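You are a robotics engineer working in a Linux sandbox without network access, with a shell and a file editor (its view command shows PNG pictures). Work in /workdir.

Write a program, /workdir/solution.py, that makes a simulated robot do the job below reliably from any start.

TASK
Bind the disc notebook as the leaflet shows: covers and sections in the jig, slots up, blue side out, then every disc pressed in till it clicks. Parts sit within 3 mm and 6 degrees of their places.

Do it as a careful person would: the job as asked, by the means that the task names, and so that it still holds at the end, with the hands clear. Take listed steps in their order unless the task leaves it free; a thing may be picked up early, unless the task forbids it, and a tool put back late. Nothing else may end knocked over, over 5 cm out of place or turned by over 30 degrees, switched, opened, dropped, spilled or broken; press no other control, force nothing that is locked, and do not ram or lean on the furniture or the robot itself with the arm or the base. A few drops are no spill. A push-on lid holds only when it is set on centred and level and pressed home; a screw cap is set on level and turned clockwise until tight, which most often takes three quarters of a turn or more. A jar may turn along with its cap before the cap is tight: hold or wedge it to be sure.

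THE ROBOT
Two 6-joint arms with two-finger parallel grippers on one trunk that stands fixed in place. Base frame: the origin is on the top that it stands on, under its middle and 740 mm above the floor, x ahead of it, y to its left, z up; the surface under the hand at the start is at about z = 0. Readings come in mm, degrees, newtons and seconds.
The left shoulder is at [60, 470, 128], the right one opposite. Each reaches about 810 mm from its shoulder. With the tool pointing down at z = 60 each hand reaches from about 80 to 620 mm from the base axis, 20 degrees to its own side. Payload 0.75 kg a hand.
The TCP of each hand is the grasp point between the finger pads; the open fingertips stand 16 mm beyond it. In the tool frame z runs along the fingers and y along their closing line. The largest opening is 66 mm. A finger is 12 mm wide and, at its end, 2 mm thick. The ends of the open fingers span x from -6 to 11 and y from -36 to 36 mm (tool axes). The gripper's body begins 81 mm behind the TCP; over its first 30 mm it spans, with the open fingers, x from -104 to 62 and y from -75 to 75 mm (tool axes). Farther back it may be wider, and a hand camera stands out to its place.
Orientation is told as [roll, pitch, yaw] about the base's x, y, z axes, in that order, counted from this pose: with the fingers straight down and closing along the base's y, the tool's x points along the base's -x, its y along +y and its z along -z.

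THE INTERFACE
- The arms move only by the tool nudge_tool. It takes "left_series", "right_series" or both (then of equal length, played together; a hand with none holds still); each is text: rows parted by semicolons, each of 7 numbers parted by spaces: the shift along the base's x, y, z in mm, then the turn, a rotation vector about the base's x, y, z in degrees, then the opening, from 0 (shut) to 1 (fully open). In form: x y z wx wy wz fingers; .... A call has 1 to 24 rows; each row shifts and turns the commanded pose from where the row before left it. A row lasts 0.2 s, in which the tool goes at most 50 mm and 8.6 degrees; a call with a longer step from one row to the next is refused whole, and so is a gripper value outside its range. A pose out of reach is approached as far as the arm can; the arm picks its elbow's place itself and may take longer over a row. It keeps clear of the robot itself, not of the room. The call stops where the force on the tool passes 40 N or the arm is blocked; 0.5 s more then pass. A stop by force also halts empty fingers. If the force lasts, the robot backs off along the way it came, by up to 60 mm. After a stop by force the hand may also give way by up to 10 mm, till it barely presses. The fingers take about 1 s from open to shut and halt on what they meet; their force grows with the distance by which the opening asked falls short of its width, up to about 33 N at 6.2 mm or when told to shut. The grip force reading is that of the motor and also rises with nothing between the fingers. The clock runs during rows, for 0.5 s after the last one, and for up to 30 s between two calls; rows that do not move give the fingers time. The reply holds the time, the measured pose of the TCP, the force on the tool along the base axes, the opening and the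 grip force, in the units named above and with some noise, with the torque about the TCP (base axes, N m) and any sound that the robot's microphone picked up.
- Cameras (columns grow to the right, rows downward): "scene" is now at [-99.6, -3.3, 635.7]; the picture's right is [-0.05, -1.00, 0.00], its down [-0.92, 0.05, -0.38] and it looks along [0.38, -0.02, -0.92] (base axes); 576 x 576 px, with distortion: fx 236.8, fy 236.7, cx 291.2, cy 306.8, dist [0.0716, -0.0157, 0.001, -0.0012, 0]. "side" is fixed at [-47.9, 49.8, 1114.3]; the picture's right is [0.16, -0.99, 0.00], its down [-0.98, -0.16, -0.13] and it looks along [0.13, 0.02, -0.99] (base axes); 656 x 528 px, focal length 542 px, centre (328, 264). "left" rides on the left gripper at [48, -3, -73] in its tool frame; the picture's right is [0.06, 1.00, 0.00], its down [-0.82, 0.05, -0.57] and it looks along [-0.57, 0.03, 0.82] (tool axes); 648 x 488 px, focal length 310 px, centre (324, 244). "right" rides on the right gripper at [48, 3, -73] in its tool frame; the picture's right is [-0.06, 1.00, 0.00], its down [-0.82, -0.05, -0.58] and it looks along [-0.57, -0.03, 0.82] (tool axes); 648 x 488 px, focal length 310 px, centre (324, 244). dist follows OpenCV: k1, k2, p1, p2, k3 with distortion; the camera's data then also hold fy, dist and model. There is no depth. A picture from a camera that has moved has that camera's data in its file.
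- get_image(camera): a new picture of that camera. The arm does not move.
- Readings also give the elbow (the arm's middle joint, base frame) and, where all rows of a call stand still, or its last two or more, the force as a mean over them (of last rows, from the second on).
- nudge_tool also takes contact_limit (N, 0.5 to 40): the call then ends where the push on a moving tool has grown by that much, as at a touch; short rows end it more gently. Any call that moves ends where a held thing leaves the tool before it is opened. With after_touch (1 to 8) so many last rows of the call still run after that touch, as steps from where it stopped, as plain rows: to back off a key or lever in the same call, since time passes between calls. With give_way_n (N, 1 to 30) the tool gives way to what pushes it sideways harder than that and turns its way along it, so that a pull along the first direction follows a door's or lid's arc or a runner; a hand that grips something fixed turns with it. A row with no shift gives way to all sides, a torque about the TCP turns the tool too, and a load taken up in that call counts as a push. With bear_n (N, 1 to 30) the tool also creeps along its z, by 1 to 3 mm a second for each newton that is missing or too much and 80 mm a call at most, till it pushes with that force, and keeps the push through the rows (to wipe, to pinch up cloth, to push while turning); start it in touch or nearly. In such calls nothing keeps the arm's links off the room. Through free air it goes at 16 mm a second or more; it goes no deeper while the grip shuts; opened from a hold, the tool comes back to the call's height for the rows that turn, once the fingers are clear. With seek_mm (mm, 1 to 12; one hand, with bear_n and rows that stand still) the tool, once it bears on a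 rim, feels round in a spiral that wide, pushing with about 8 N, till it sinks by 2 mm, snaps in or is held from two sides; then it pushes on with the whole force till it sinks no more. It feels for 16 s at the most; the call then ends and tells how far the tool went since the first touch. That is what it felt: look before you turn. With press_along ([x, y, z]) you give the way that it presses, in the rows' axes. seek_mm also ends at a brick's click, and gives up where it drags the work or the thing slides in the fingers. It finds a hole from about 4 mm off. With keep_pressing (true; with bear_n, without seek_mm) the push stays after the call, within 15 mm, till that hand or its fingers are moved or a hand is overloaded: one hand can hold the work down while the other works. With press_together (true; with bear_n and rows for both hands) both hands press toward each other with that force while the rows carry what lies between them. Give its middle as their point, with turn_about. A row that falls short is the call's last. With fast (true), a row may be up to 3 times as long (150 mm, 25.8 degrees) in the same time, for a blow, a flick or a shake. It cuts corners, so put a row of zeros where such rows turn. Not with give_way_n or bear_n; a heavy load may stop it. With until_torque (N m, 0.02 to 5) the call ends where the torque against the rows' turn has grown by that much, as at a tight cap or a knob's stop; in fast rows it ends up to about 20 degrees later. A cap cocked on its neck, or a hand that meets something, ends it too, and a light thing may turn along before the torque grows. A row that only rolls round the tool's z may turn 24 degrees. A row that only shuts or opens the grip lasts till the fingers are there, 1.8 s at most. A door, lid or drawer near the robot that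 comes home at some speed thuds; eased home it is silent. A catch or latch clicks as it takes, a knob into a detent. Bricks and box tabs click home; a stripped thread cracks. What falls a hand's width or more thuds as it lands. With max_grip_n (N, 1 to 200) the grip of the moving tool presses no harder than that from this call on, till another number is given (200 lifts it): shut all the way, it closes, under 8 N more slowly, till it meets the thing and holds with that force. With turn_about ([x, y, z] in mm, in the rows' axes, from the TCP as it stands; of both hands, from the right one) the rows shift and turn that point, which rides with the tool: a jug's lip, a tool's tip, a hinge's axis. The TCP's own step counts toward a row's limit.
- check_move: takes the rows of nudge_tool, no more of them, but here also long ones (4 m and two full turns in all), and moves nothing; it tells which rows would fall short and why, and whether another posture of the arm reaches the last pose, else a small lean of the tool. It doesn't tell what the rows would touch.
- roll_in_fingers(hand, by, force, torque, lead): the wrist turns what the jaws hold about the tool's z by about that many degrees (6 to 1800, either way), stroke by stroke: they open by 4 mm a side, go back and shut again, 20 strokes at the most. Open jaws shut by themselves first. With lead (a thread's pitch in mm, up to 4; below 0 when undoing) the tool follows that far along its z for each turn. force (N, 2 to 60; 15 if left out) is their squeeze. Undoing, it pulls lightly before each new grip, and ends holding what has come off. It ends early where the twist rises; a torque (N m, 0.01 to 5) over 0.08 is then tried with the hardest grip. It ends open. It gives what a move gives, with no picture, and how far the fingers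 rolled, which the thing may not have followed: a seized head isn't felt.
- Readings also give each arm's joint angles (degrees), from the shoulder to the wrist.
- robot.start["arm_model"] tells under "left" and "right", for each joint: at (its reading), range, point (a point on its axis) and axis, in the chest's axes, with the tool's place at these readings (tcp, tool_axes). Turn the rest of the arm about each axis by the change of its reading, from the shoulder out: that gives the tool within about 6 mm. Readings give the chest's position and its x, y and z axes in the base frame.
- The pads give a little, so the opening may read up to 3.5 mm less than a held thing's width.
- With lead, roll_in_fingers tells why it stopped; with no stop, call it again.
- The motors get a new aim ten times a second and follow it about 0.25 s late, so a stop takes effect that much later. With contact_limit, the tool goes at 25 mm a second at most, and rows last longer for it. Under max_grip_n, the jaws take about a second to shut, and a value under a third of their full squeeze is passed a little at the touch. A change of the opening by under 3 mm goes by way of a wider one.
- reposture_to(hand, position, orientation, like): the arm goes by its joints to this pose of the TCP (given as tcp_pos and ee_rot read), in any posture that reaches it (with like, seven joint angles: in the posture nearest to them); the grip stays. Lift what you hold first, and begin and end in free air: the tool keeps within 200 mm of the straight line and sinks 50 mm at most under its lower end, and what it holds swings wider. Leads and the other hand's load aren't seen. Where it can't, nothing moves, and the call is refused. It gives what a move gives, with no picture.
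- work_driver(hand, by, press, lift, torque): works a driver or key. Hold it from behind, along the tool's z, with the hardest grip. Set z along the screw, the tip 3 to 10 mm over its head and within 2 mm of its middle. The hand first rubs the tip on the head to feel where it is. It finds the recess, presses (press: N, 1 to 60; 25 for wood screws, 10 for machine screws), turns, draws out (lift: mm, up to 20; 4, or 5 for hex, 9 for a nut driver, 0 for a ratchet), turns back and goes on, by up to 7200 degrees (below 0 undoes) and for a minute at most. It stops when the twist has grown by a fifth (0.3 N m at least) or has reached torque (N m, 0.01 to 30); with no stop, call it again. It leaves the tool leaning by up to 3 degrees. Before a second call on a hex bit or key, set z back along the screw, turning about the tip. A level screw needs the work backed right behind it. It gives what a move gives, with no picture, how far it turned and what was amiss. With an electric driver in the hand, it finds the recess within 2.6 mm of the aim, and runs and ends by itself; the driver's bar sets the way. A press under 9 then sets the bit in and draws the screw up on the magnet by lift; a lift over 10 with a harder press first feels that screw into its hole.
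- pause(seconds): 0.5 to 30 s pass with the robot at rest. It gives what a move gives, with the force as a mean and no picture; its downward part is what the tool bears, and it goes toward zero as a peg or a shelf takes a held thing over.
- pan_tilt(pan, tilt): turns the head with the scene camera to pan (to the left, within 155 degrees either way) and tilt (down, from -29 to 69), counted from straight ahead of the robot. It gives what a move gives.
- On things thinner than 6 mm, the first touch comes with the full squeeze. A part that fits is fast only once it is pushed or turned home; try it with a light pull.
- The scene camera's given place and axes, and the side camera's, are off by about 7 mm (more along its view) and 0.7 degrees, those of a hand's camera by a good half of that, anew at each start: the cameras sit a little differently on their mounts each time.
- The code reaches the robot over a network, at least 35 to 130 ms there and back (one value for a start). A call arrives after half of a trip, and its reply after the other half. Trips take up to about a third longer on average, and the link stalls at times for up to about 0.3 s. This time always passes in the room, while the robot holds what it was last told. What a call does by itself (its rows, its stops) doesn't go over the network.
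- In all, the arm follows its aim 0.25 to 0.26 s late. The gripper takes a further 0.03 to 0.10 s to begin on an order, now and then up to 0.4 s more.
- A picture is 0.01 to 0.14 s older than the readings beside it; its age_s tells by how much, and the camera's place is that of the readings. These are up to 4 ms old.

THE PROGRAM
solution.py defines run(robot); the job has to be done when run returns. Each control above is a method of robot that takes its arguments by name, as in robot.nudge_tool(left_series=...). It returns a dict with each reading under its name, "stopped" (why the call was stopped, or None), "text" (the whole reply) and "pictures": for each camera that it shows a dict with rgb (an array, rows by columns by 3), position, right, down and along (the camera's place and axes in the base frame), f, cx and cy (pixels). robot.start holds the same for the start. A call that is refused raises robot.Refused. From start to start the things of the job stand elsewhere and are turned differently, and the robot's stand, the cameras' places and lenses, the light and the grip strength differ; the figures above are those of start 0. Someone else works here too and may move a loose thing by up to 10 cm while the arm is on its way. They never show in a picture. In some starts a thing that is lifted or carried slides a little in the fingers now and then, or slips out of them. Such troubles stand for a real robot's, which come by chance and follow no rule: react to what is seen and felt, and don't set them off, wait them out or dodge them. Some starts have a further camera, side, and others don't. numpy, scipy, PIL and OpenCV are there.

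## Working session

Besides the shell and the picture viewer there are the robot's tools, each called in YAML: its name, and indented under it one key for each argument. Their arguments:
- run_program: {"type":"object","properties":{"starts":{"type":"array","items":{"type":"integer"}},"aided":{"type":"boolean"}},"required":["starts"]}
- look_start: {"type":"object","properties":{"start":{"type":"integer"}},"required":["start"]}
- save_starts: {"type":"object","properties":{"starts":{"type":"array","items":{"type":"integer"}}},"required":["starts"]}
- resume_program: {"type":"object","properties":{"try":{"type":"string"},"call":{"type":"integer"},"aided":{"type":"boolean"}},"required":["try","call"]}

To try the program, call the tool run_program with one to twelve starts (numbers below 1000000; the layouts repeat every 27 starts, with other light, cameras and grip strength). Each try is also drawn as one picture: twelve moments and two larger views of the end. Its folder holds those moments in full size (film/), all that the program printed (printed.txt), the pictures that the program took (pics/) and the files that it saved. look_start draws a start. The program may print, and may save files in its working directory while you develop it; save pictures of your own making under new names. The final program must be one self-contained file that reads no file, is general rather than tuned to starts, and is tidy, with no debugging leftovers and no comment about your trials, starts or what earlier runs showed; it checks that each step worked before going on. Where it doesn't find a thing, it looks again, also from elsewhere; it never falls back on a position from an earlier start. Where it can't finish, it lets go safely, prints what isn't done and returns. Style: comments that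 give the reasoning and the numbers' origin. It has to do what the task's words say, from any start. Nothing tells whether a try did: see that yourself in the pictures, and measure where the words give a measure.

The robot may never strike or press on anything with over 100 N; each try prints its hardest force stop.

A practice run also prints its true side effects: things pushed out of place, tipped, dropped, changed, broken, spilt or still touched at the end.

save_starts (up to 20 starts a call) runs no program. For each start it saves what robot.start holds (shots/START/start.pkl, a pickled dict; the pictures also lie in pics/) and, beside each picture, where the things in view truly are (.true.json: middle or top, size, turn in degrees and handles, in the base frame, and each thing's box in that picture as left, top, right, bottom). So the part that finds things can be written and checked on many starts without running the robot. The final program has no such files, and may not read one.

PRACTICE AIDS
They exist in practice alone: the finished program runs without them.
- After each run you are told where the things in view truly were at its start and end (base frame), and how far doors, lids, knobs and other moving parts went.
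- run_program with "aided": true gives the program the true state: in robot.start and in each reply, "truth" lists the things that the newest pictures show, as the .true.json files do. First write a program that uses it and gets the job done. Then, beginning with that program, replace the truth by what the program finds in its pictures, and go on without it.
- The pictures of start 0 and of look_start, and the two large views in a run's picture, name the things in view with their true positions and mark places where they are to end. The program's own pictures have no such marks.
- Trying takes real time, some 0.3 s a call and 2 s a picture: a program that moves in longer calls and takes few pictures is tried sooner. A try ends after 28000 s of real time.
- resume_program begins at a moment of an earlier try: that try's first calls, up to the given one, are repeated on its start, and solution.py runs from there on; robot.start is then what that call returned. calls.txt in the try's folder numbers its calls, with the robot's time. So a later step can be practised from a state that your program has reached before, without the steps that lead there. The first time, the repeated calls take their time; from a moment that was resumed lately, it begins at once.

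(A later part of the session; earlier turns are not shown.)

```bash
cd /workdir; ls; ls src dev runs; cat src/a_core.py
```

```text
dev
pics
runs
shots
solution.py
src
start0
dev:
ba0.py
base.py
build.sh
cal1.pkl
cal1.py
cal2.pkl
cal2.py
cal3.py
fing.py
fing2.py
fr.py
kin.py
mont.py
t_col.py
t_rack.py
t_scene.py
trk.py
zoom.py

runs:
003_start12
004_start0
005_start0

src:
a_core.py
b_things.py
c_scene.py
import itertools

import cv2
import numpy as np
from scipy.optimize import least_squares
from scipy.spatial import ConvexHull


class Unfinished(Exception):
    """A step could not be done; the message says which."""


# ------------------------------------------------------------------ geometry
# Millimetres and degrees throughout. A pose is a 4 x 4 matrix.

def turn(vector):
    return cv2.Rodrigues(np.radians(np.asarray(vector, float)))[0]


def turn_of(R):
    """Rotation vector of R (not meant for half turns)."""
    axis = np.array([R[2, 1] - R[1, 2], R[0, 2] - R[2, 0], R[1, 0] - R[0, 1]]) / 2
    sine = np.linalg.norm(axis)
    return axis * (np.degrees(np.arctan2(sine, (np.trace(R) - 1) / 2)) / max(sine, 1e-12))


def pose(position=(0, 0, 0), R=None):
    T = np.eye(4)
    T[:3, 3] = position
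    if R is not None:
        T[:3, :3] = R
    return T


def upright(x, y, z, yaw):
    return pose((x, y, z), turn((0, 0, yaw)))


def twist(x):
    return pose(x[:3], turn(x[3:]))


def inverse(T):
    return pose(-T[:3, :3].T @ T[:3, 3], T[:3, :3].T)


def carry(T, points):
    return np.asarray(points, float) @ T[:3, :3].T + T[:3, 3]


def gap(A, B):
    """Shift and turn, in the outer frame, that take pose A to pose B."""
    return np.r_[B[:3, 3] - A[:3, 3], turn_of(B[:3, :3] @ A[:3, :3].T)]


def shifted(T, x):
    """Pose T shifted, and turned about its own origin, in the outer frame."""
    return pose(T[:3, 3] + x[:3], turn(x[3:]) @ T[:3, :3] if len(x) > 3 else T[:3, :3])


def yaw_of(T):
    return np.degrees(np.arctan2(T[1, 0], T[0, 0]))


def unit(v):
    v = np.asarray(v, float)
    return v / np.maximum(np.linalg.norm(v, axis=-1, keepdims=True), 1e-12)


def tool_pose(position, ahead, lean=0.0):
    """Fingers down with the camera looking toward `ahead`; `lean` swings the fingers that way too."""
    x = -unit([ahead[0], ahead[1], 0])
    z = np.array([0, 0, -1.0])
    y = np.cross(z, x)
    return pose(position, turn(-lean * y) @ np.column_stack([x, y, z]))


# ---------------------------------------------------------------------- arms

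JOINTS = [0, 1, 3, 4, 5, 6]         # the third of the seven listed joints is a dummy
FULL_OPENING = 66.0
TIP = 16.0                          # the fingertips stand this far beyond the TCP


class Link:
    """The robot's interface, with the newest readings."""

    def __init__(self, robot):
        self.robot = robot
        self.now = robot.start

    def call(self, name, **arguments):
        reply = getattr(self.robot, name)(**arguments)
        if 'left_tcp_pos' in reply:
            self.now = reply
        return reply

    def picture(self, camera):
        return self.call('get_image', camera=camera)['pictures'][camera]


class Arm:
    """One arm, commanded in true poses.

    Two errors lie between a command and the fingers. Friction leaves each joint short of its
    aim by a dead band, which the readings show and `move` adds in advance. The joints' zeros are
    off, which only pictures show; `calibrate` fills in `zeros` and `mount`.
    """

    def __init__(self, link, side):
        self.link, self.side = link, side
        start = link.now
        model = start['arm_model'][side]
        chest = pose(start['chest position'], np.array(start['chest axes']).T)
        self.at = np.array(model['at'])[JOINTS]
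        self.limits = np.array(model['range'])[JOINTS]
        self.points = carry(chest, np.array(model['point'])[JOINTS])
        self.axes = unit(np.array(model['axis'])[JOINTS] @ chest[:3, :3].T)
        left, _, right = np.linalg.svd(np.array(model['tool_axes']).T)
        self.tool_at = chest @ pose(model['tcp'], left @ right)
        self.zeros = np.zeros(6)
        self.mount = inverse(self.read_pose()) @ camera_pose(start['pictures'][side])
        self.opening = FULL_OPENING
        self.aim = self.joints()
        # At rest, aim - reading = bias +/- band, by the joint's last direction. The band starts
        # from the lag measured on slow moves there and back; both are learnt on the way.
        self.bias = np.zeros(6)
        self.band = np.array([0.25, 0.6, 0.42, 0.17, 0.1, 0.28])
        self.aim_known = False

    def reading(self, name):
        return self.link.now[f'{self.side}_{name}']

    def read_pose(self):
        roll, pitch, yaw = self.reading('ee_rot')
        R = turn((0, 0, yaw)) @ turn((0, pitch, 0)) @ turn((roll, 0, 0)) @ np.diag([-1.0, 1, -1])
        return pose(self.reading('tcp_pos'), R)

    def chain(self, q):
        """Tool pose and Jacobian (per degree) at joint angles q."""
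        T, points, axes = np.eye(4), [], []
        for axis, point, angle in zip(self.axes, self.points, q - self.at):
            points.append(carry(T, point))
            axes.append(T[:3, :3] @ axis)
            R = turn(axis * angle)
            T = T @ pose(point - R @ point, R)
        T = T @ self.tool_at
        return T, np.vstack([np.radians(np.cross(axes, T[:3, 3] - np.array(points))).T, np.array(axes).T])

    def solve(self, T, q):
        """Joint angles for tool pose T, on the same branch as q."""
        q = np.array(q, float)
        for _ in range(40):
            now, jacobian = self.chain(q)
            step = np.linalg.solve(jacobian.T @ jacobian + 1e-4 * np.eye(6), jacobian.T @ gap(now, T))
            largest = np.abs(step).max()
            q += step * min(1.0, 15 / max(largest, 1e-9))
            if largest < 1e-3:
                break
        return q

    def joints(self):
        # The pose is read more finely than the joint angles, so these are worked out from it.
        return self.solve(self.read_pose(), np.array(self.reading('joint angles'))[JOINTS])

    def pose(self):
        return self.chain(self.joints() + self.zeros)[0]

    def reaches(self, T):
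        q = self.solve(T, self.joints() + self.zeros)
        inside = (q - self.zeros > self.limits[:, 0] + 3) & (q - self.zeros < self.limits[:, 1] - 3)
        return inside.all() and np.abs(gap(self.chain(q)[0], T)).max() < 0.5

    def send(self, aims, **options):
        """Play a list of joint aims as rows. Returns False if the call was stopped."""
        rows, last = [], self.chain(self.aim)[0]
        for aim in aims:
            T = self.chain(aim)[0]
            step = gap(last, T)
            parts = int(max(np.linalg.norm(step[:3]) / 49, np.linalg.norm(step[3:]) / 8.4)) + 1
            rows += [' '.join(f'{v:.3f}' for v in (*step / parts, self.opening / FULL_OPENING))] * parts
            last = T
        self.aim = aims[-1]
        for first in range(0, len(rows), 24):
            reply = self.link.call('nudge_tool', **{f'{self.side}_series': '; '.join(rows[first:first + 24])},
                                   **options)
            if reply['stopped']:
                # A stop leaves the aim somewhere near the reading.
                self.aim, self.aim_known = self.joints() + self.bias, False
                return False
        return True

    def move(self, *goals, step=30.0, free=True, **options):
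        """Go through true tool poses in straight lines, `step` mm a row at most.

        `free` says that nothing is touched at the end, so that the lag there is friction alone.
        Returns False if the call was stopped.
        """
        start = q = self.joints()
        slack = np.clip(self.aim - q - self.bias, -self.band, self.band)
        here, aims, way = self.chain(q + self.zeros)[0], [], np.zeros(6)
        turned_at = q
        for goal in goals:
            whole = gap(here, goal)
            count = int(1.3 * max(np.linalg.norm(whole[:3]) / step, np.linalg.norm(whole[3:]) / 7)) + 1
            for part in np.arange(1, count + 1) / count:
                eased = 0.4 * part + 0.6 * (1 - np.cos(np.pi * part)) / 2
                q = self.solve(shifted(here, whole * eased), q + self.zeros) - self.zeros
                # A joint changes sides of its dead band only once it has some way to go.
                going = np.abs(q - turned_at) > 0.06
                way = np.where(going, np.sign(q - turned_at), way)
                turned_at = np.where(going, q, turned_at)
                aims.append(q + self.bias + np.where(way == 0, slack, way * self.band))
            here = goal
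        done = self.send(aims + [aims[-1]], **options)
        if done and free:
            self.learn(start, way)
        return done

    def learn(self, start, way):
        q = self.joints()
        lag = self.aim - q - self.bias
        surprise = lag - way * self.band
        slid = (way != 0) & (np.abs(q - start) > 0.15)
        # A joint that stuck only tells that its lag lies within the band.
        excess = lag - np.clip(lag, -self.band, self.band)
        self.bias += np.where(slid, surprise * (0.6 if self.aim_known else 1.0), excess)
        if self.aim_known:
            self.band = np.clip(self.band + 0.12 * slid * way * np.clip(surprise, -0.4, 0.4), 0.03, 1.5)
        self.aim_known = True

    def settle(self, goal, within=0.8, tries=5, point=(0, 0, 0), **options):
        """Go to a pose and correct until `point` (tool frame) is within so many mm of its place."""
        for _ in range(tries):
            if not self.move(goal, **options):
                return False
            now = self.pose()
            if (np.linalg.norm(carry(now, point) - carry(goal, point)) < within
                    and np.linalg.norm(gap(now, goal)[3:]) < 0.3 + 0.3 * within):
                break
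        return True

    def grip(self, opening, **options):
        self.opening = opening
        self.send([self.aim] * 3, **options)
        return self.reading('opening')

    def look(self):
        """A picture from the hand's camera, placed by the calibrated arm."""
        return View(self.link.picture(self.side), self.pose() @ self.mount)


# ------------------------------------------------------------------ pictures

def camera_pose(picture):
    left, _, right = np.linalg.svd(np.column_stack([picture[k] for k in ('right', 'down', 'along')]))
    return pose(picture['position'], left @ right)


class View:
    """A picture with its camera. `hidden` marks pixels that must not be used."""

    def __init__(self, picture, T=None):
        self.T = camera_pose(picture) if T is None else T
        self.focal = np.array([picture['f'], picture.get('fy', picture['f'])])
        self.centre = np.array([picture['cx'], picture['cy']]) - 0.5
        self.rgb = np.asarray(picture['rgb'])
        if picture.get('dist') is not None and np.any(picture['dist']):
            K = np.array([[self.focal[0], 0, self.centre[0]], [0, self.focal[1], self.centre[1]], [0, 0, 1]])
            self.rgb = cv2.undistort(self.rgb, K, np.array(picture['dist'], float))
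        # The root evens out contrast between lit and shaded parts.
        self.soft = cv2.GaussianBlur(np.sqrt(self.rgb.astype(np.float32)), (0, 0), 0.6)
        self.hidden = np.zeros(self.rgb.shape[:2], bool)

    def project(self, points):
        local = (points - self.T[:3, 3]) @ self.T[:3, :3]
        return local[..., :2] / np.maximum(local[..., 2:], 1.0) * self.focal + self.centre

    def on_level(self, pixels, z):
        """Where the rays through these pixels meet the level z."""
        pixels = np.asarray(pixels, float)
        rays = np.concatenate([(pixels - self.centre) / self.focal, np.ones_like(pixels[..., :1])], -1)
        rays = rays @ self.T[:3, :3].T
        return self.T[:3, 3] + rays * ((z - self.T[2, 3]) / np.minimum(rays[..., 2:], -1e-3))

    def shows(self, pixels, margin=3):
        height, width = self.hidden.shape
        inside = (pixels > margin).all(-1) & (pixels < [width - 1 - margin, height - 1 - margin]).all(-1)
        return inside & ~at_pixels(self.hidden, pixels)


def at_pixels(image, pixels):
    columns = np.clip(pixels[..., 0] + 0.5, 0, image.shape[1] - 1).astype(np.intp)
    rows = np.clip(pixels[..., 1] + 0.5, 0, image.shape[0] - 1).astype(np.intp)
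    return image[rows, columns]


def between_pixels(image, pixels):
    pixels = pixels.astype(np.float32)
    return cv2.remap(image, pixels[..., 0], pixels[..., 1], cv2.INTER_LINEAR, borderMode=cv2.BORDER_REPLICATE)


def solid(corners):
    """A convex body as the planes that bound it."""
    return np.unique(np.round(ConvexHull(np.array(corners, float)).equations, 5), axis=0)


def box(xs, ys, zs):
    return solid(list(itertools.product(xs, ys, zs)))


def placed(T, solids):
    return [planes @ inverse(T) for planes in solids]


def blocked(points, eye, solids):
    """Which points are hidden from the eye. The solids shrink a little so as not to hide their own edges."""
    result = np.zeros(len(points), bool)
    for planes in solids:
        height = points @ planes[:, :3].T + planes[:, 3] + 0.2
        slope = (eye - points) @ planes[:, :3].T
        crossing = -height / np.where(np.abs(slope) < 1e-9, 1e-9, slope)
        enters = np.where(slope <= -1e-9, crossing, 0).max(1)
        leaves = np.where(slope > -1e-9, crossing, 1).min(1)
        result |= np.maximum(enters, 0) < np.minimum(leaves, 1)
    return result


class Shape:
    """A thing's edges, as points with directions, and the solids that make it up."""

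    def __init__(self, edges, solids=(), spacing=4.0):
        points, directions, labels = [], [], []
        for label, (a, b) in enumerate(np.array(edges, float)):
            count = max(2, min(int(np.linalg.norm(b - a) / spacing), 32))
            points += [a + (b - a) * (k + 1) / (count + 1) for k in range(count)]
            directions += [unit(b - a)] * count
            labels += [label] * count
        self.points, self.directions, self.labels = np.array(points), np.array(directions), np.array(labels)
        self.solids = list(solids)

    def outline(self, view, T, others=()):
        """The edge points that this view shows: their numbers, pixels and normals in the picture."""
        points = carry(T, self.points)
        pixels = view.project(points)
        seen = np.flatnonzero(view.shows(pixels))
        seen = seen[~blocked(points[seen], view.T[:3, 3], placed(T, self.solids) + list(others))]
        along = view.project(points[seen] + self.directions[seen] @ T[:3, :3].T) - pixels[seen]
        return seen, pixels[seen], unit(along[:, ::-1] * [1, -1])


def find_edges(view, pixels, normals, reach):
    """Offset along each normal to the strongest edge nearby, and that edge's contrast."""
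    offsets = np.arange(-reach - 1, reach + 1.01, 0.5)
    line = pixels[:, None] + normals[:, None] * offsets[:, None]
    sideways = (normals[:, ::-1] * [1, -1])[:, None]
    profile = sum(between_pixels(view.soft, line + k * sideways) for k in (-1.5, 0, 1.5)) / 3
    slope, offsets = np.linalg.norm(profile[:, 2:] - profile[:, :-2], axis=2), offsets[1:-1]
    peak = (slope[:, 1:-1] >= slope[:, 2:]) & (slope[:, 1:-1] > slope[:, :-2])
    best = np.argmax(peak * slope[:, 1:-1] * np.exp(-(offsets[1:-1] / reach) ** 2), 1)
    each = np.arange(len(pixels))
    before, top, after = (slope[each, best + k] for k in range(3))
    vertex = 0.25 * (before - after) / np.minimum(before - 2 * top + after, -1e-6)
    return offsets[best + 1] + np.clip(vertex, -0.5, 0.5), top * peak[each, best]


def track(views, shape, T, spread, reaches=(6, 4, 3, 2, 2), others=(), prior=None):
    """Fit a shape's pose to the edges in the views.

    `spread` is how far the pose may lie from `prior` (by default the first guess T), along and
    about the shape's own axes. Returns the pose and the share of edge points that met an edge.
    """
    prior = T if prior is None else prior
    stiffness = 1 / np.asarray(spread, float) ** 2
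    share = 0.0
    for reach in reaches:
        matches = []
        for view in views:
            seen, pixels, normals = shape.outline(view, T, others)
            if len(seen):
                offsets, contrast = find_edges(view, pixels, normals, reach)
                matches.append((view, shape.points[seen], pixels + normals * offsets[:, None], normals, contrast))
        if not matches:
            return T, 0.0
        contrast = np.concatenate([m[4] for m in matches])

        def misses(at):
            return np.concatenate([((v.project(carry(at, p)) - q) * n).sum(1) for v, p, q, n, _ in matches])

        for _ in range(4):
            miss = misses(T)
            jacobian = np.array([misses(T @ twist(1e-3 * e)) - miss for e in np.eye(6)]).T / 1e-3
            # Faint edges (wood grain) count little, and far ones hardly at all.
            weight = np.clip(contrast / 0.6, 0, 1) ** 2 / (1 + (3 * miss / reach) ** 2) ** 2
            drift = gap(np.eye(4), inverse(prior) @ T)
            T = T @ twist(-np.linalg.solve(jacobian.T @ (jacobian * weight[:, None]) + np.diag(stiffness),
                                           jacobian.T @ (weight * miss) + stiffness * drift))
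        share = float(np.mean((np.abs(misses(T)) < 0.8) & (contrast > 0.25)))
    return T, share
```

```bash
cd /workdir; cat src/b_things.py; cat src/c_scene.py
```

```text
# -------------------------------------------------------------------- things
# Sizes are measured on the parts themselves. The jig's frame lies on the table under its middle:
# x along the slot, y across it, z up.

PLATE = (125.8, 43.8, 8.0)          # half length, half width and top of the jig's base plate
SLOT = (90.0, 12.4, 52.0)           # half length, half width and top of the slot's straight part
MOUTH = (95.1, 17.7, 64.0)          # the same where the lead-ins end, at the jig's top
WALL = (102.1, 24.8)                # half length and half width over the walls
SCREWS = np.array([(a * 115.0, b * 32.5, 8.9) for a in (1, -1) for b in (1, -1)])

SHEET_HALF, SHEET_HEIGHT = 89.0, 100.0
NOTCHES = 25.0 * np.arange(-3, 4)   # the seven slots along a sheet's top edge
# The leaflet's steps 2 to 6, from the back of the notebook to its front, with their thickness.
SHEETS = {'black': 2.0, 'yellow': 6.0, 'white': 6.0, 'pink': 6.0, 'blue': 2.0}
RACK_TOP, RACK_PITCH = 112.0, 45.0  # the sheets' top edges in the rack, and the bays' spacing

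DISC_RADIUS, DISC_THICKNESS, DISC_HEIGHT = 18.0, 5.0, 32.0
# The stand's pockets: a row of four and a row of three, with the discs' axes along the rows.
POCKETS = np.array([(x, -30.0, DISC_HEIGHT) for x in (-60, -20, 20, 60)]
                   + [(x, 40.0, DISC_HEIGHT) for x in (-40, 0, 40)])


def jig_shape():
    (px, py, pz), (sx, sy, sz), (mx, my, top), (wx, wy) = PLATE, SLOT, MOUTH, WALL
    edges, solids = [], [box((-px, px), (-py, py), (0, pz))]
    for a in (1, -1):
        solids.append(solid([(a * x, y, z) for y in (wy, -wy)
                             for x, z in ((sx, pz), (wx, pz), (wx, top), (mx, top), (sx, sz))]))
        solids.append(solid([(x, a * y, z) for x in (sx, -sx)
                             for y, z in ((sy, pz), (wy, pz), (wy, top), (my, top), (sy, sz))]))
        edges += [[(a * x, -y, z), (a * x, y, z)]
                  for x, y, z in (PLATE, (wx, wy, top), (mx, wy, top), (wx, wy, pz), (sx, wy, sz))]
        edges += [[(-x, a * y, z), (x, a * y, z)] for x, y, z in (PLATE, (sx, wy, top), (sx, my, top), (wx, wy, pz))]
        for b in (1, -1):
            corners = [(wx, wy, pz), (wx, wy, top), (mx, wy, top), (sx, wy, sz), (sx, wy, top), (sx, my, top),
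                       SLOT, (sx, sy, sz - 20)]
            corners = np.array(corners) * (a, b, 1)
            edges += list(zip(corners, corners[1:]))
    return Shape(edges, solids)


def finger_shape():
    """The outline of the open fingers, in the tool frame: tip, far edge and near edge."""
    edges = []
    for s in (-1, 1):
        edges += [[(7.75, s * 33, TIP), (-2.3, s * 33, TIP)], [(-2.3, s * 33, TIP), (-9.5, s * 33, TIP - 45)],
                  [(7.75, s * 34, TIP), (13.5, s * 39.3, TIP - 22)]]
    return Shape(edges, spacing=1.0)


JIG = jig_shape()
FINGERS = finger_shape()
PAD_X = 2.7                         # the middle of the fingertip, along the tool's x


# ------------------------------------------------------------ finding things

def colour_maps(view):
    """For each colour of the job, how well each pixel has it, from 0 to 1.

    Hue and saturation are taken after scaling the channels so that the table's wood, the commonest
    warm colour in any view, has its usual tint; that removes the camera's colour cast.
    """
    rgb = cv2.GaussianBlur(view.rgb.astype(np.float32), (0, 0), 0.6) + 1
    some = rgb[::4, ::4].reshape(-1, 3)
    green, blue = some[:, 1] / some[:, 0], some[:, 2] / some[:, 0]
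    woody = (green > 0.62) & (green < 0.95) & (blue > 0.35) & (blue < green - 0.12) & (some[:, 0] > 60)
    wood = np.median(some[woody], 0) if woody.sum() > 200 else np.array([160.0, 128, 88])
    rgb *= (np.array([1.0, 0.80, 0.55]) / wood).astype(np.float32)
    hue, saturation, value = cv2.split(cv2.cvtColor(rgb, cv2.COLOR_RGB2HSV))

    def rising(x, low, high):
        return np.clip((x - low) / (high - low), 0, 1)

    def near(middle, width):
        return rising(np.abs((hue - middle + 180) % 360 - 180), width + 6, width)

    lit = rising(value, 0.15, 0.3)
    return {
        'red': near(5, 11) * rising(saturation, 0.5, 0.65) * lit,
        'pink': near(330, 18) * rising(saturation, 0.15, 0.3) * lit,
        'yellow': near(58, 10) * rising(saturation, 0.3, 0.42) * lit,
        'blue': near(215, 22) * rising(saturation, 0.35, 0.5) * lit,
        'white': rising(saturation, 0.22, 0.14) * rising(value, 0.75, 1.0),
        'black': rising(saturation, 0.4, 0.25) * rising(value, 0.75, 0.55),
        'wood': near(33, 9) * rising(saturation, 0.25, 0.35) * rising(saturation, 0.8, 0.7) * rising(value, 0.2, 0.4),
        'dark': rising(value, 0.6, 0.15),
    }


def spread_out(grid, points):
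    """Model points at each (x, y, yaw) of the grid: an array of grid by points by 3."""
    c, s = np.cos(np.radians(grid[:, 2:])), np.sin(np.radians(grid[:, 2:]))
    x, y, z = np.asarray(points, float).T
    return np.stack([grid[:, :1] + c * x - s * y, grid[:, 1:2] + s * x + c * y, np.tile(z, (len(grid), 1))], -1)


def search(score, xs, ys, yaws, keep=1):
    """The best distinct (x, y, yaw) on a grid, each refined, as (score, place) from the best down."""
    grid = np.stack(np.meshgrid(xs, ys, yaws, indexing='ij'), -1).reshape(-1, 3).astype(float)
    scores = np.concatenate([score(grid[k:k + 4000]) for k in range(0, len(grid), 4000)])
    steps = np.array([axis[1] - axis[0] if len(axis) > 1 else 0 for axis in (xs, ys, yaws)], float)
    around = np.array(list(itertools.product((0, -1, 1, -2, 2), repeat=3))) * steps
    found = []
    for _ in range(keep):
        place = grid[np.argmax(scores)]
        scores[np.linalg.norm(grid[:, :2] - place[:2], axis=1) < 15] = -np.inf
        for size in (0.5, 0.25, 0.1):
            trial = place + around * size
            results = score(trial)
            place = trial[np.argmax(results)]
        found.append((float(results.max()), place))
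    return sorted(found, key=lambda item: -item[0])


def colour_score(view, groups):
    """Score function from (map, model points, weight) groups: the weighted means of the maps there."""
    def score(grid):
        total = 0
        for image, points, weight in groups:
            pixels = view.project(spread_out(grid, points))
            shown = view.shows(pixels, 0)
            # Points out of sight count as nothing only once most of them are.
            total = total + weight * (at_pixels(image, pixels) * shown).sum(1) / np.maximum(shown.sum(1), 0.6 * len(points))
        return total
    return score


def lattice(xs, ys, zs):
    return np.array(list(itertools.product(xs, ys, zs)), float)


def edge_evidence(view, shape, T):
    """Mean contrast across the shape's edges, each point capped so that no single edge decides."""
    seen, pixels, normals = shape.outline(view, T)
    if len(seen) < 0.25 * len(shape.points):
        return 0.0
    return float(np.mean(np.minimum(find_edges(view, pixels, normals, 1)[1], 0.8)))


def jig_candidates(view):
    """Poses of the jig in a wide view, likeliest first: a dark slot within a wooden rim."""
    maps = colour_maps(view)
    along = np.linspace(-80, 80, 9)
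    dark = cv2.GaussianBlur(maps['dark'], (0, 0), 1.0)
    rim = np.r_[lattice(along, (-21, 21), [MOUTH[2]]), lattice((-99, 99), (-15, 0, 15), [MOUTH[2]])]
    plate = lattice((-115, 115), (-20, 0, 20), [PLATE[2]])
    score = colour_score(view, [(dark, lattice(along, [0], [45]), 1.5), (dark, rim, -1.5),
                                (maps['wood'], rim, 0.7), (maps['wood'], plate, 0.3)])
    found = []
    for fit, (x, y, yaw) in search(score, np.arange(50, 420, 7), np.arange(-250, 251, 10), np.arange(0, 180, 6), 6):
        # The slot's dark part shifts with the light, so the edges get several starts across it.
        for across in (-8, 0, 8):
            T = upright(x, y, 0, yaw) @ pose((0, across, 0))
            T, _ = track([view], JIG, T, (30, 30, 4, 0.5, 0.5, 10), (4, 3, 2, 1.5))
            found.append((edge_evidence(view, JIG, T) + 0.2 * fit, T))
    distinct = []
    for _, T in sorted(found, key=lambda item: -item[0]):
        if all(np.linalg.norm(T[:2, 3] - other[:2, 3]) > 40 for other in distinct):
            distinct.append(T)
    return distinct


def find_stand(view, pockets, near=None, red=None):
    """The disc stand, by the red discs in the given pockets. Returns its pose and the score (0 to 1)."""
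    red = colour_maps(view)['red'] if red is None else red
    size = view.focal[0] / view.T[2, 3]     # pixels per mm, roughly
    red = cv2.GaussianBlur(cv2.dilate(red, np.ones((2, 2))), (0, 0), 2.5 * size)
    centres = POCKETS[list(pockets)]
    on = (centres[:, None] + [(0, -10, 10), (0, 0, 14), (0, 10, 10), (0, 0, 4)]).reshape(-1, 3)
    off = (POCKETS[:, None] + [(-20, 0, 8), (20, 0, 8)]).reshape(-1, 3)
    score = colour_score(view, [(red, on, 1.0), (red, off, -0.7)])
    if near is None:
        axes = np.arange(-40, 420, 8), np.arange(-440, 441, 8), np.arange(0, 360, 6)
        # Only places near something red are worth the full search.
        coarse = score

        def score(grid):
            result = np.full(len(grid), -1.0)
            first = view.project(spread_out(grid, on[1:2]))[:, 0]
            worth = at_pixels(red, first) > 0.15
            result[worth] = coarse(grid[worth])
            return result
    else:
        T, shift, angle = near
        axes = (T[0, 3] + np.arange(-shift, shift + 1, 4), T[1, 3] + np.arange(-shift, shift + 1, 4),
                yaw_of(T) + np.arange(-angle, angle + 1, 3))
    fit, (x, y, yaw) = search(score, *axes, keep=3)[0]
    return upright(x, y, 0, yaw), fit


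def find_rack(view, colours, bays=None, near=None):
    """The rack, by the coloured top edges of the sheets in it.

    Its frame has x along the sheets and y across the bays. Without `bays` (colour: bay number, -2
    to 2) every order of the colours is tried. Returns its pose, the bays and the score (0 to 1).
    """
    maps = colour_maps(view)
    # Black and white are common in the room as well, so they say less.
    weights = np.array([0.4 if colour in ('black', 'white') else 1.0 for colour in colours])
    stack = np.dstack([cv2.GaussianBlur(maps[colour], (0, 0), 0.8) for colour in colours]) * weights / weights.sum()
    along = np.linspace(-80, 80, 6)
    on = lattice(along, [0], (RACK_TOP - 2, RACK_TOP - 12))
    off = np.r_[lattice(along, [0], [RACK_TOP + 12]), lattice((-98, 98), [0], (RACK_TOP - 2, RACK_TOP - 12))]
    points = np.concatenate([np.r_[on, off] + (0, RACK_PITCH * bay, 0) for bay in range(-2, 3)])
    signs = np.r_[np.full(len(on), 1 / len(on)), np.full(len(off), -0.8 / len(off))]
    orders = np.array([[bays[colour] + 2 for colour in colours]] if bays
                      else list(itertools.permutations(range(5), len(colours))))

    def by_order(grid):
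        pixels = view.project(spread_out(grid, points))
        values = at_pixels(stack, pixels) * view.shows(pixels, 0)[..., None]
        fits = np.einsum('gbpc,p->gbc', values.reshape(len(grid), 5, len(signs), -1), signs)
        return fits[:, orders, np.arange(len(colours))].sum(-1)

    if near is None:
        axes = np.arange(0, 400, 8), np.arange(-400, 401, 12), np.arange(0, 360 if bays else 180, 5)
        coloured = stack[..., weights == 1].sum(-1)
        coloured = cv2.dilate(coloured, np.ones((7, 7))) > 0.5 / weights.sum()
        middles = lattice([0], RACK_PITCH * np.arange(-2, 3), [RACK_TOP - 5])

        def score(grid):
            # Only places with a strong colour in some bay are worth the full test.
            worth = at_pixels(coloured, view.project(spread_out(grid, middles))).sum(1) >= min(2, len(colours))
            result = np.full(len(grid), -1.0)
            result[worth] = by_order(grid[worth]).max(1) if worth.any() else 0
            return result
    else:
        T, shift, angle = near
        axes = (T[0, 3] + np.arange(-shift, shift + 1, 4), T[1, 3] + np.arange(-shift, shift + 1, 4),
                yaw_of(T) + np.arange(-angle, angle + 1, 2))

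        def score(grid):
            return by_order(grid).max(1)
    fit, place = search(score, *axes, keep=4)[0]
    order = orders[np.argmax(by_order(place[None])[0])] - 2
    return upright(place[0], place[1], 0, place[2]), dict(zip(colours, order.tolist())), fit
```

```bash
cd /workdir; cat dev/trk.py; cat dev/cal3.py; cat dev/t_scene.py dev/t_rack.py dev/build.sh dev/mont.py dev/zoom.py; cat solution.py | head -120
```

```text
import numpy as np, cv2
from scipy.spatial import ConvexHull
from kin import *
G0=dict(su=114.7,sv=32,sz=8.8,pu=125,pv=43.5,pz=8,eo=102,ev=24.1,H=62,ei=95,hu=90,hc=50,wi=17.7,hv=12.7)
def jig_model(g):
    E=[];S=[]
    def box(pts): S.append(np.unique(np.round(ConvexHull(np.array(pts,float)).equations,5),axis=0))
    pu,pv,pz,eo,ev,H,ei,hu,hc,wi,hv=[g[k] for k in 'pu pv pz eo ev H ei hu hc wi hv'.split()]
    box([(a*pu,b*pv,z) for a in(1,-1) for b in(1,-1) for z in(0,pz)])
    for a in (1,-1):
        box([(a*u,b*ev,z) for b in(1,-1) for u,z in[(hu,pz),(eo,pz),(eo,H),(ei,H),(hu,hc)]])
        box([(b*hu,a*v,z) for b in(1,-1) for v,z in[(hv,pz),(ev,pz),(ev,H),(wi,H),(hv,hc)]])
        for u,v,z in[(pu,pv,pz),(eo,ev,H),(ei,ev,H),(eo,ev,pz),(hu,ev,hc)]: E.append([(a*u,-v,z),(a*u,v,z)])
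        for u,v,z in[(pu,pv,pz),(hu,ev,H),(hu,wi,H),(eo,ev,pz),(hu,hv,hc)]: E.append([(-u,a*v,z),(u,a*v,z)])
        for b in (1,-1):
            for p,q in[((eo,ev,pz),(eo,ev,H)),((eo,ev,H),(ei,ev,H)),((ei,ev,H),(hu,ev,hc)),((hu,ev,H),(hu,wi,H)),((hu,wi,H),(hu,hv,hc)),((hu,hv,hc),(hu,hv,hc-20)),((hu,ev,H),(hu,ev,hc))]:
                E.append([np.multiply(p,(a,b,1)),np.multiply(q,(a,b,1))])
    return np.array(E,float),S,np.array([(a*g['su'],b*g['sv'],g['sz']) for a in(1,-1) for b in(1,-1)])
def sample_idx(E,step=4):
    I=[];T=[]
    for i,(a,b) in enumerate(E):
        L=np.linalg.norm(b-a); n=max(2,int(L/(step if L<100 else 1.5*step)))
        I+=[i]*n; T+=list((np.arange(n)+1)/(n+1))
    return np.array(I),np.array(T)[:,None]
def hidden(P,c,S,eps=.25):
    out=np.zeros(len(P),bool); D=c-P
    for e in S:
        a=P@e[:,:3].T+e[:,3]+eps; b=D@e[:,:3].T
        with np.errstate(divide='ignore',invalid='ignore'): t=-a/b
        lo=np.where(b<0,t,-np.inf).max(1); hi=np.where(b>0,t,np.inf).min(1)
        out|=(np.maximum(lo,0)<np.minimum(hi,1))&~((b==0)&(a>0)).any(1)
    return out
def proj(P,R,t,pic):
    z=(P-t)@R
    return z[...,:2]/z[...,2:]*pic['f']+[pic['cx']-.5,pic['cy']-.5]
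def camR(p): return np.array([p['right'],p['down'],p['along']]).T
def finger_mask(rgb):
    g=cv2.GaussianBlur(rgb.astype(np.float32),(0,0),1.5)
    m=((g.max(2)<85)&(g.max(2)-g.min(2)<22)).astype(np.uint8)
    m[:160]=0
    m=cv2.morphologyEx(m,cv2.MORPH_OPEN,np.ones((5,5),np.uint8))
    n,l=cv2.connectedComponents(m); k=np.unique(np.r_[l[-1],l[:,0],l[:,-1]]); 
    return cv2.dilate(np.isin(l,k[k>0]).astype(np.uint8),np.ones((9,9),np.uint8))>0
def screws(rgb):
    g=cv2.GaussianBlur(rgb.astype(np.float32),(0,0),.7)
    c=(g[...,2]-g[...,0])/(g[...,2]+g[...,0]+10)
    bg=cv2.medianBlur(np.uint8(np.clip(c*200+128,0,255)),41).astype(np.float32); d=c-(bg-128)/200
    n,l,st,ce=cv2.connectedComponentsWithStats(np.uint8(d>.16))
    out=[]
    for i in range(1,n):
        x,y,w,h,a=st[i]
        if a<8 or a>500 or max(w,h)>2.6*min(w,h) or a<.55*w*h or min(x,y)<1 or g[l==i].mean()<70: continue
        out.append((*ce[i],a))
    return np.array(out).reshape(-1,3)
def profile(img,p,n,r):
    s=np.arange(-r-1,r+1.01,.5); t=n[:,::-1]*[1,-1]; acc=0
    for k in(-1.5,0,1.5):
        q=(p[:,None]+n[:,None]*s[None,:,None]+k*t[:,None]).astype(np.float32)
        acc=acc+cv2.remap(img,q[...,0],q[...,1],cv2.INTER_LINEAR,borderMode=cv2.BORDER_REPLICATE)
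    g=np.linalg.norm(acc[:,2:]-acc[:,:-2],axis=2)/3
    return s[1:-1],g
def peaks(s,g,r):
    pk=(g[:,1:-1]>=g[:,2:])&(g[:,1:-1]>g[:,:-2])
    k=np.argmax(pk*g[:,1:-1]*np.exp(-.5*(s[1:-1]/(.7*r))**2),1)+1; i=np.arange(len(g))
    a,b,c=g[i,k-1],g[i,k],g[i,k+1]
    return s[k]+.25*(a-c)/np.minimum(a-2*b+c,-1e-6), b*pk[i,k-1]
def track(pic,R,t,g,rs=(6,4,3,2,2),sc=None):
    E,S,SC=jig_model(g); I,T=sample_idx(E); P=E[I,0]*(1-T)+E[I,1]*T; D=E[I,1]-E[I,0]; D/=np.linalg.norm(D,axis=1)[:,None]
    img=cv2.GaussianBlur(np.sqrt(pic['rgb'].astype(np.float32)),(0,0),.6); fm=finger_mask(pic['rgb']); h,w=fm.shape
    for r in rs:
        p=proj(P,R,t,pic); ok=(p>3).all(1)&(p<[w-4,h-4]).all(1)&~hidden(P,t,S)
        ok[ok]=~fm[p[ok,1].astype(int),p[ok,0].astype(int)]
        p=p[ok]; d=proj(P[ok]+D[ok],R,t,pic)-p; n=d[:,::-1]*[1,-1]; n/=np.linalg.norm(n,axis=1)[:,None]
        off,st=peaks(*profile(img,p,n,r),r); q=p+n*off[:,None]; w0=np.clip(st/.6,0,1)**2
        idx=np.where(ok)[0]; Q=P[ok]
        ps=proj(SC,R,t,pic); dd=np.linalg.norm(ps[:,None]-sc[None,:,:2],axis=2); m=dd.min(1)<3*r; si=np.where(m)[0]; sq=sc[dd.argmin(1)[m],:2]
        for it in range(4):
            def f(x):
                R2=rv(x[3:])@R; t2=rv(x[3:])@t+x[:3]
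                return np.r_[((proj(Q,R2,t2,pic)-q)*n).sum(1),3*(proj(SC[si],R2,t2,pic)-sq).ravel()]
            e=f(np.zeros(6)); Jm=np.array([(f(x*1e-3)-e)/1e-3 for x in np.eye(6)]).T
            W=np.r_[w0/(1+(e[:len(Q)]/(r/4))**2)**2,np.ones(2*len(si))]
            A=Jm.T@(Jm*W[:,None]); x=-np.linalg.solve(A+1e-3*np.eye(6),Jm.T@(W*e)); R=rv(x[3:])@R; t=rv(x[3:])@t+x[:3]
    return R,t,dict(idx=idx,q=q,n=n,W=W[:len(Q)],e=e[:len(Q)],si=si,sq=sq,sd=.4*np.sqrt(np.diag(np.linalg.inv(A+1e-3*np.eye(6)))))
def draw(pic,R,t,g,s=2):
    E,S,SC=jig_model(g); I,T=sample_idx(E,2); P=E[I,0]*(1-T)+E[I,1]*T; P=np.r_[P[~hidden(P,t,S)],SC]
    im=cv2.resize(pic['rgb'],None,fx=s,fy=s,interpolation=cv2.INTER_CUBIC)
    for p in proj(P,R,t,pic): cv2.circle(im,tuple(np.round((p+.5)*s-.5).astype(int)),1,(0,255,0),-1)
    return im
import sys,pickle,itertools; sys.path.insert(0,'/workdir/dev')
from trk import *
from scipy.optimize import least_squares
np.set_printoptions(precision=2,suppress=True,linewidth=190,floatmode='fixed')
out=pickle.load(open('/workdir/dev/cal2.pkl','rb'))
st,log=pickle.load(open('/workdir/runs/005_start0/log.pkl','rb'))
K={h:Kin(st,h) for h in('left','right')}
D=[]
for i,h,last,pic,R,t,m in out:
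    pm,Rm=np.array(last[h+'_tcp_pos']),rpy2R(last[h+'_ee_rot']); q=K[h].ik(pm,Rm,np.array(last[h+'_joint angles'])[J])
    prev=[r for n,k,r in log[:i-1] if h+'_series' in k]; dq=q-np.array(prev[-1][h+'_joint angles'])[J]
    D.append((h,q,Rm.T@camR(pic),Rm.T@(pic['position']-pm),R,t,dq))
def res(x,show=False):
    RJ=rv([0,0,90+x[2]]); tJ=np.r_[x[:2],0]; o=[]
    for h,q,Rc,tc,R,t,dq in D:
        y=x[4:16] if h=='left' else x[16:28]
        p,Rt=K[h].fk(q+y[:6]); Rp=Rt@rv(y[9:])@Rc; tp=p+Rt@(tc+y[6:9])
        w=lg(RJ@R@Rp.T); d=RJ@t*(1+x[3]/100)+tJ-tp
        dj=d+np.cross(np.radians(w),[0,0,-180])
        o+=[*dj/.5,*w/.15]
        if show: print(h[0],dj,w,np.sign(dq).astype(int))
    for y in(x[4:16],x[16:28]): o+=[*y[:6]/2,*y[6:9]/3,*y[9:]/.4]
    return np.array(o)
s=least_squares(res,np.r_[211,-47,2,np.zeros(25)]); res(s.x,1); print(s.x[:4],s.x[4:16],s.x[16:],sep='\n')
import sys,pickle,json,time,os
exec(''.join(open('/workdir/src/'+f).read() for f in('a_core.py','b_things.py','c_scene.py')))
np.set_printoptions(precision=1,suppress=True,linewidth=190)
def truth(i):
    t={}
    for c in ['scene','side','left','right']:
        f=f'/workdir/shots/{i}/pics/000_{c}.true.json'
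        if os.path.exists(f):
            for th in json.load(open(f))['things']: t[(th['name'],tuple(th['centre']))]=th
    return list(t.values())
if __name__=='__main__':
  ims=[]
  for i in range(27):
    st=pickle.load(open(f'/workdir/shots/{i}/start.pkl','rb')); v=View(st['pictures']['scene']); t0=time.time()
    c=jig_candidates(v); t1=time.time(); S,fit=find_stand(v,range(7)); t2=time.time()
    D=np.array([t['centre'] for t in truth(i) if t['name']=='binding disc']); P=carry(S,POCKETS)
    e=np.linalg.norm(P[:,None]-D[None],axis=2).min(1)
    print(i,c[0][:3,3],'%.1f'%yaw_of(c[0]),'%.2f %.2f'%(edge_evidence(v,JIG,c[0]),edge_evidence(v,JIG,c[1]) if len(c)>1 else 0),'stand %.2f err %.1f'%(fit,e.max()),'%.1fs %.1fs'%(t1-t0,t2-t1))
    im=cv2.resize(v.rgb,None,fx=2,fy=2,interpolation=cv2.INTER_CUBIC); _,px,_=JIG.outline(v,c[0])
    for p in px[::2]: im[int(p[1]*2+1),int(p[0]*2+1)]=(0,255,0)
    m=(px.mean(0)*2).astype(int); ims.append(im[m[1]-70:m[1]+70,m[0]-140:m[0]+140])
  ims+=[ims[0]*0]*3
  cv2.imwrite('/workdir/pics/z.png',np.vstack([np.hstack(ims[k:k+5]) for k in range(0,30,5)])[...,::-1])
exec(open('/workdir/dev/t_scene.py').read().split("if __name__")[0])
for i in range(27):
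    st=pickle.load(open(f'/workdir/shots/{i}/start.pkl','rb')); v=View(st['pictures']['scene']); t0=time.time()
    R,b,fit=find_rack(v,list(SHEETS)); th=[t for t in truth(i) if 'yellow' in t['name']][0]
    print(i,list(b.values()),'%.2f'%fit,R[:2,3]-th['centre'][:2],'%.1f'%((yaw_of(R)-th['yaw']+90)%180-90),'%.1fs'%(time.time()-t0))
#!/bin/bash
# usage: build.sh out files...
out=$1; shift; cat "$@" > $out
import sys
from PIL import Image, ImageDraw
def mont(files,out,cols=2,scale=1.0):
    ims=[Image.open(f).convert('RGB') for f in files]
    w=int(max(i.width for i in ims)*scale); h=int(max(i.height for i in ims)*scale)
    W=Image.new('RGB',(w*cols,h*((len(ims)+cols-1)//cols)))
    for k,(i,f) in enumerate(zip(ims,files)):
        i=i.resize((int(i.width*scale),int(i.height*scale)),Image.LANCZOS)
        ImageDraw.Draw(i).text((3,3),f.split('/')[-1],fill=(255,255,0))
        W.paste(i,((k%cols)*w,(k//cols)*h))
    W.save(out)
if __name__=='__main__':
    mont(sys.argv[4:],sys.argv[1],int(sys.argv[2]),float(sys.argv[3]))
import sys
from PIL import Image, ImageDraw
def zoom(f,box,s,grid=20,gamma=1.0):
    im=Image.open(f).convert('RGB').crop(box)
    if gamma!=1: im=im.point(lambda v:255*(v/255)**gamma)
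    im=im.resize((im.width*s,im.height*s),Image.BICUBIC)
    d=ImageDraw.Draw(im)
    if grid:
        for x in range((box[0]//grid+1)*grid,box[2],grid):
            X=(x-box[0]+.5)*s; d.line([X,0,X,8],fill=(0,255,0)); d.text((X+2,8),str(x),fill=(0,255,0))
        for y in range((box[1]//grid+1)*grid,box[3],grid):
            Y=(y-box[1]+.5)*s; d.line([0,Y,8,Y],fill=(0,255,0)); d.text((10,Y-5),str(y),fill=(0,255,0))
    return im
def side(ims,out):
    W=Image.new('RGB',(sum(i.width for i in ims),max(i.height for i in ims))); x=0
    for i in ims: W.paste(i,(x,0)); x+=i.width
    W.save(out)
import numpy as np, pickle, time
from scipy.spatial.transform import Rotation as Rot
R0=np.diag([-1.,1,-1])
def rpy2R(e): return Rot.from_euler('xyz',e,degrees=True).as_matrix()@R0
class Bot:
    def __init__(s,robot):
        s.r=robot; s.last=robot.start; s.log=[]; s.n=0
        s.open={'left':1.,'right':1.}
    def pose(s,h):
        return np.array(s.last[h+'_tcp_pos']), rpy2R(s.last[h+'_ee_rot'])
    def call(s,name,**k):
        r=getattr(s.r,name)(**k); s.n+=1
        if 'left_tcp_pos' in r: s.last=r
        s.log.append((name,k,r))
        return r
    def show(s,h,tag=''):
        r=s.last
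        print(s.n,tag,'t',r['time_s'],r[h+'_tcp_pos'],r[h+'_ee_rot'],'F',r[h+'_contact_force'],'op',r[h+'_opening'],r[h+'_grip_force'],'q',r[h+'_joint angles'],r['stopped'], list(r.get('pictures',{})))
    def rel(s,h,d,w=(0,0,0),o=None,step=35,astep=7,hold=0,**k):
        if o is not None: s.open[h]=o
        d=np.array(d,float); w=np.array(w,float)
        n=int(max(1,np.ceil(np.linalg.norm(d)/step),np.ceil(np.linalg.norm(w)/astep)))
        rows=[list(d/n)+list(w/n)+[s.open[h]]]*n+[[0]*6+[s.open[h]]]*hold
        while rows:
            r=s.call('nudge_tool',**{h+'_series':'; '.join(' '.join('%.3f'%v for v in x) for x in rows[:24])},**k)
            rows=rows[24:]
            if r['stopped']: break
        return r
    def goto(s,h,p,e=None,R=None,**k):
        p0,Rm=s.pose(h)
        if R is None: R=Rm if e is None else rpy2R(e)
        return s.rel(h,np.array(p)-p0,Rot.from_matrix(R@Rm.T).as_rotvec(degrees=True),**k)
    def pic(s,c):
        r=s.call('get_image',camera=c); return r['pictures'][c]
    def save(s):
        pickle.dump((s.r.start,s.log),open('log.pkl','wb'))
def run(robot):
    b=Bot(robot)
    h='left'
    b.goto(h,[210,200,260],[0,0,-90]); b.show(h)
    b.goto(h,[210,30,170],[0,0,-90]); b.show(h)
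    b.rel(h,[0,0,0],hold=8); b.show(h); b.pic(h)
    for ax in range(3):
        for sg in [1]*6+[-1]*12+[1]*6:
            d=np.zeros(3); d[ax]=2.5*sg
            b.rel(h,d,hold=2); b.show(h,'ax%d %d'%(ax,sg))
    for ax in range(3):
        for sg in [1]*4+[-1]*8+[1]*4:
            d=np.zeros(3); d[ax]=1*sg
            b.rel(h,[0,0,0],d,hold=2); b.show(h,'rot%d %d'%(ax,sg))
    rng=np.random.default_rng(0)
    for i in range(24):
        p=np.array([210,45,175])+rng.uniform(-1,1,3)*[25,30,45]
        e=np.array([0,0,-90])+rng.uniform(-1,1,3)*[12,12,15]*(i>=10)
        b.goto(h,p,e,hold=3); b.show(h); b.pic(h)
    b.goto(h,[210,100,230],[0,0,-90]); 
    for p in [(94,270,200),(48,260,170),(48,230,135),(94,230,135),(140,230,135),(184,230,135),(4,230,135),(4,290,140)]:
        b.goto(h,p,[0,0,-86],hold=3); b.show(h); b.pic(h)
    b.goto(h,[160,330,260],[0,0,-90])
    h='right'
    b.goto(h,[210,-130,220],[0,0,90]); b.show(h)
    for i in range(16):
        p=np.array([210,-135,175])+rng.uniform(-1,1,3)*[25,30,45]
        e=np.array([0,0,90])+rng.uniform(-1,1,3)*[12,12,15]*(i>=6)
        b.goto(h,p,e,hold=3); b.show(h); b.pic(h)
    for i in range(8):
        p=np.array([130,-47,175])+rng.uniform(-1,1,3)*[20,50,45]
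        e=np.array([0,0,0])+rng.uniform(-1,1,3)*[8,8,15]*(i>=4)
        b.goto(h,p,e,hold=3); b.show(h); b.pic(h)
    b.save()
```

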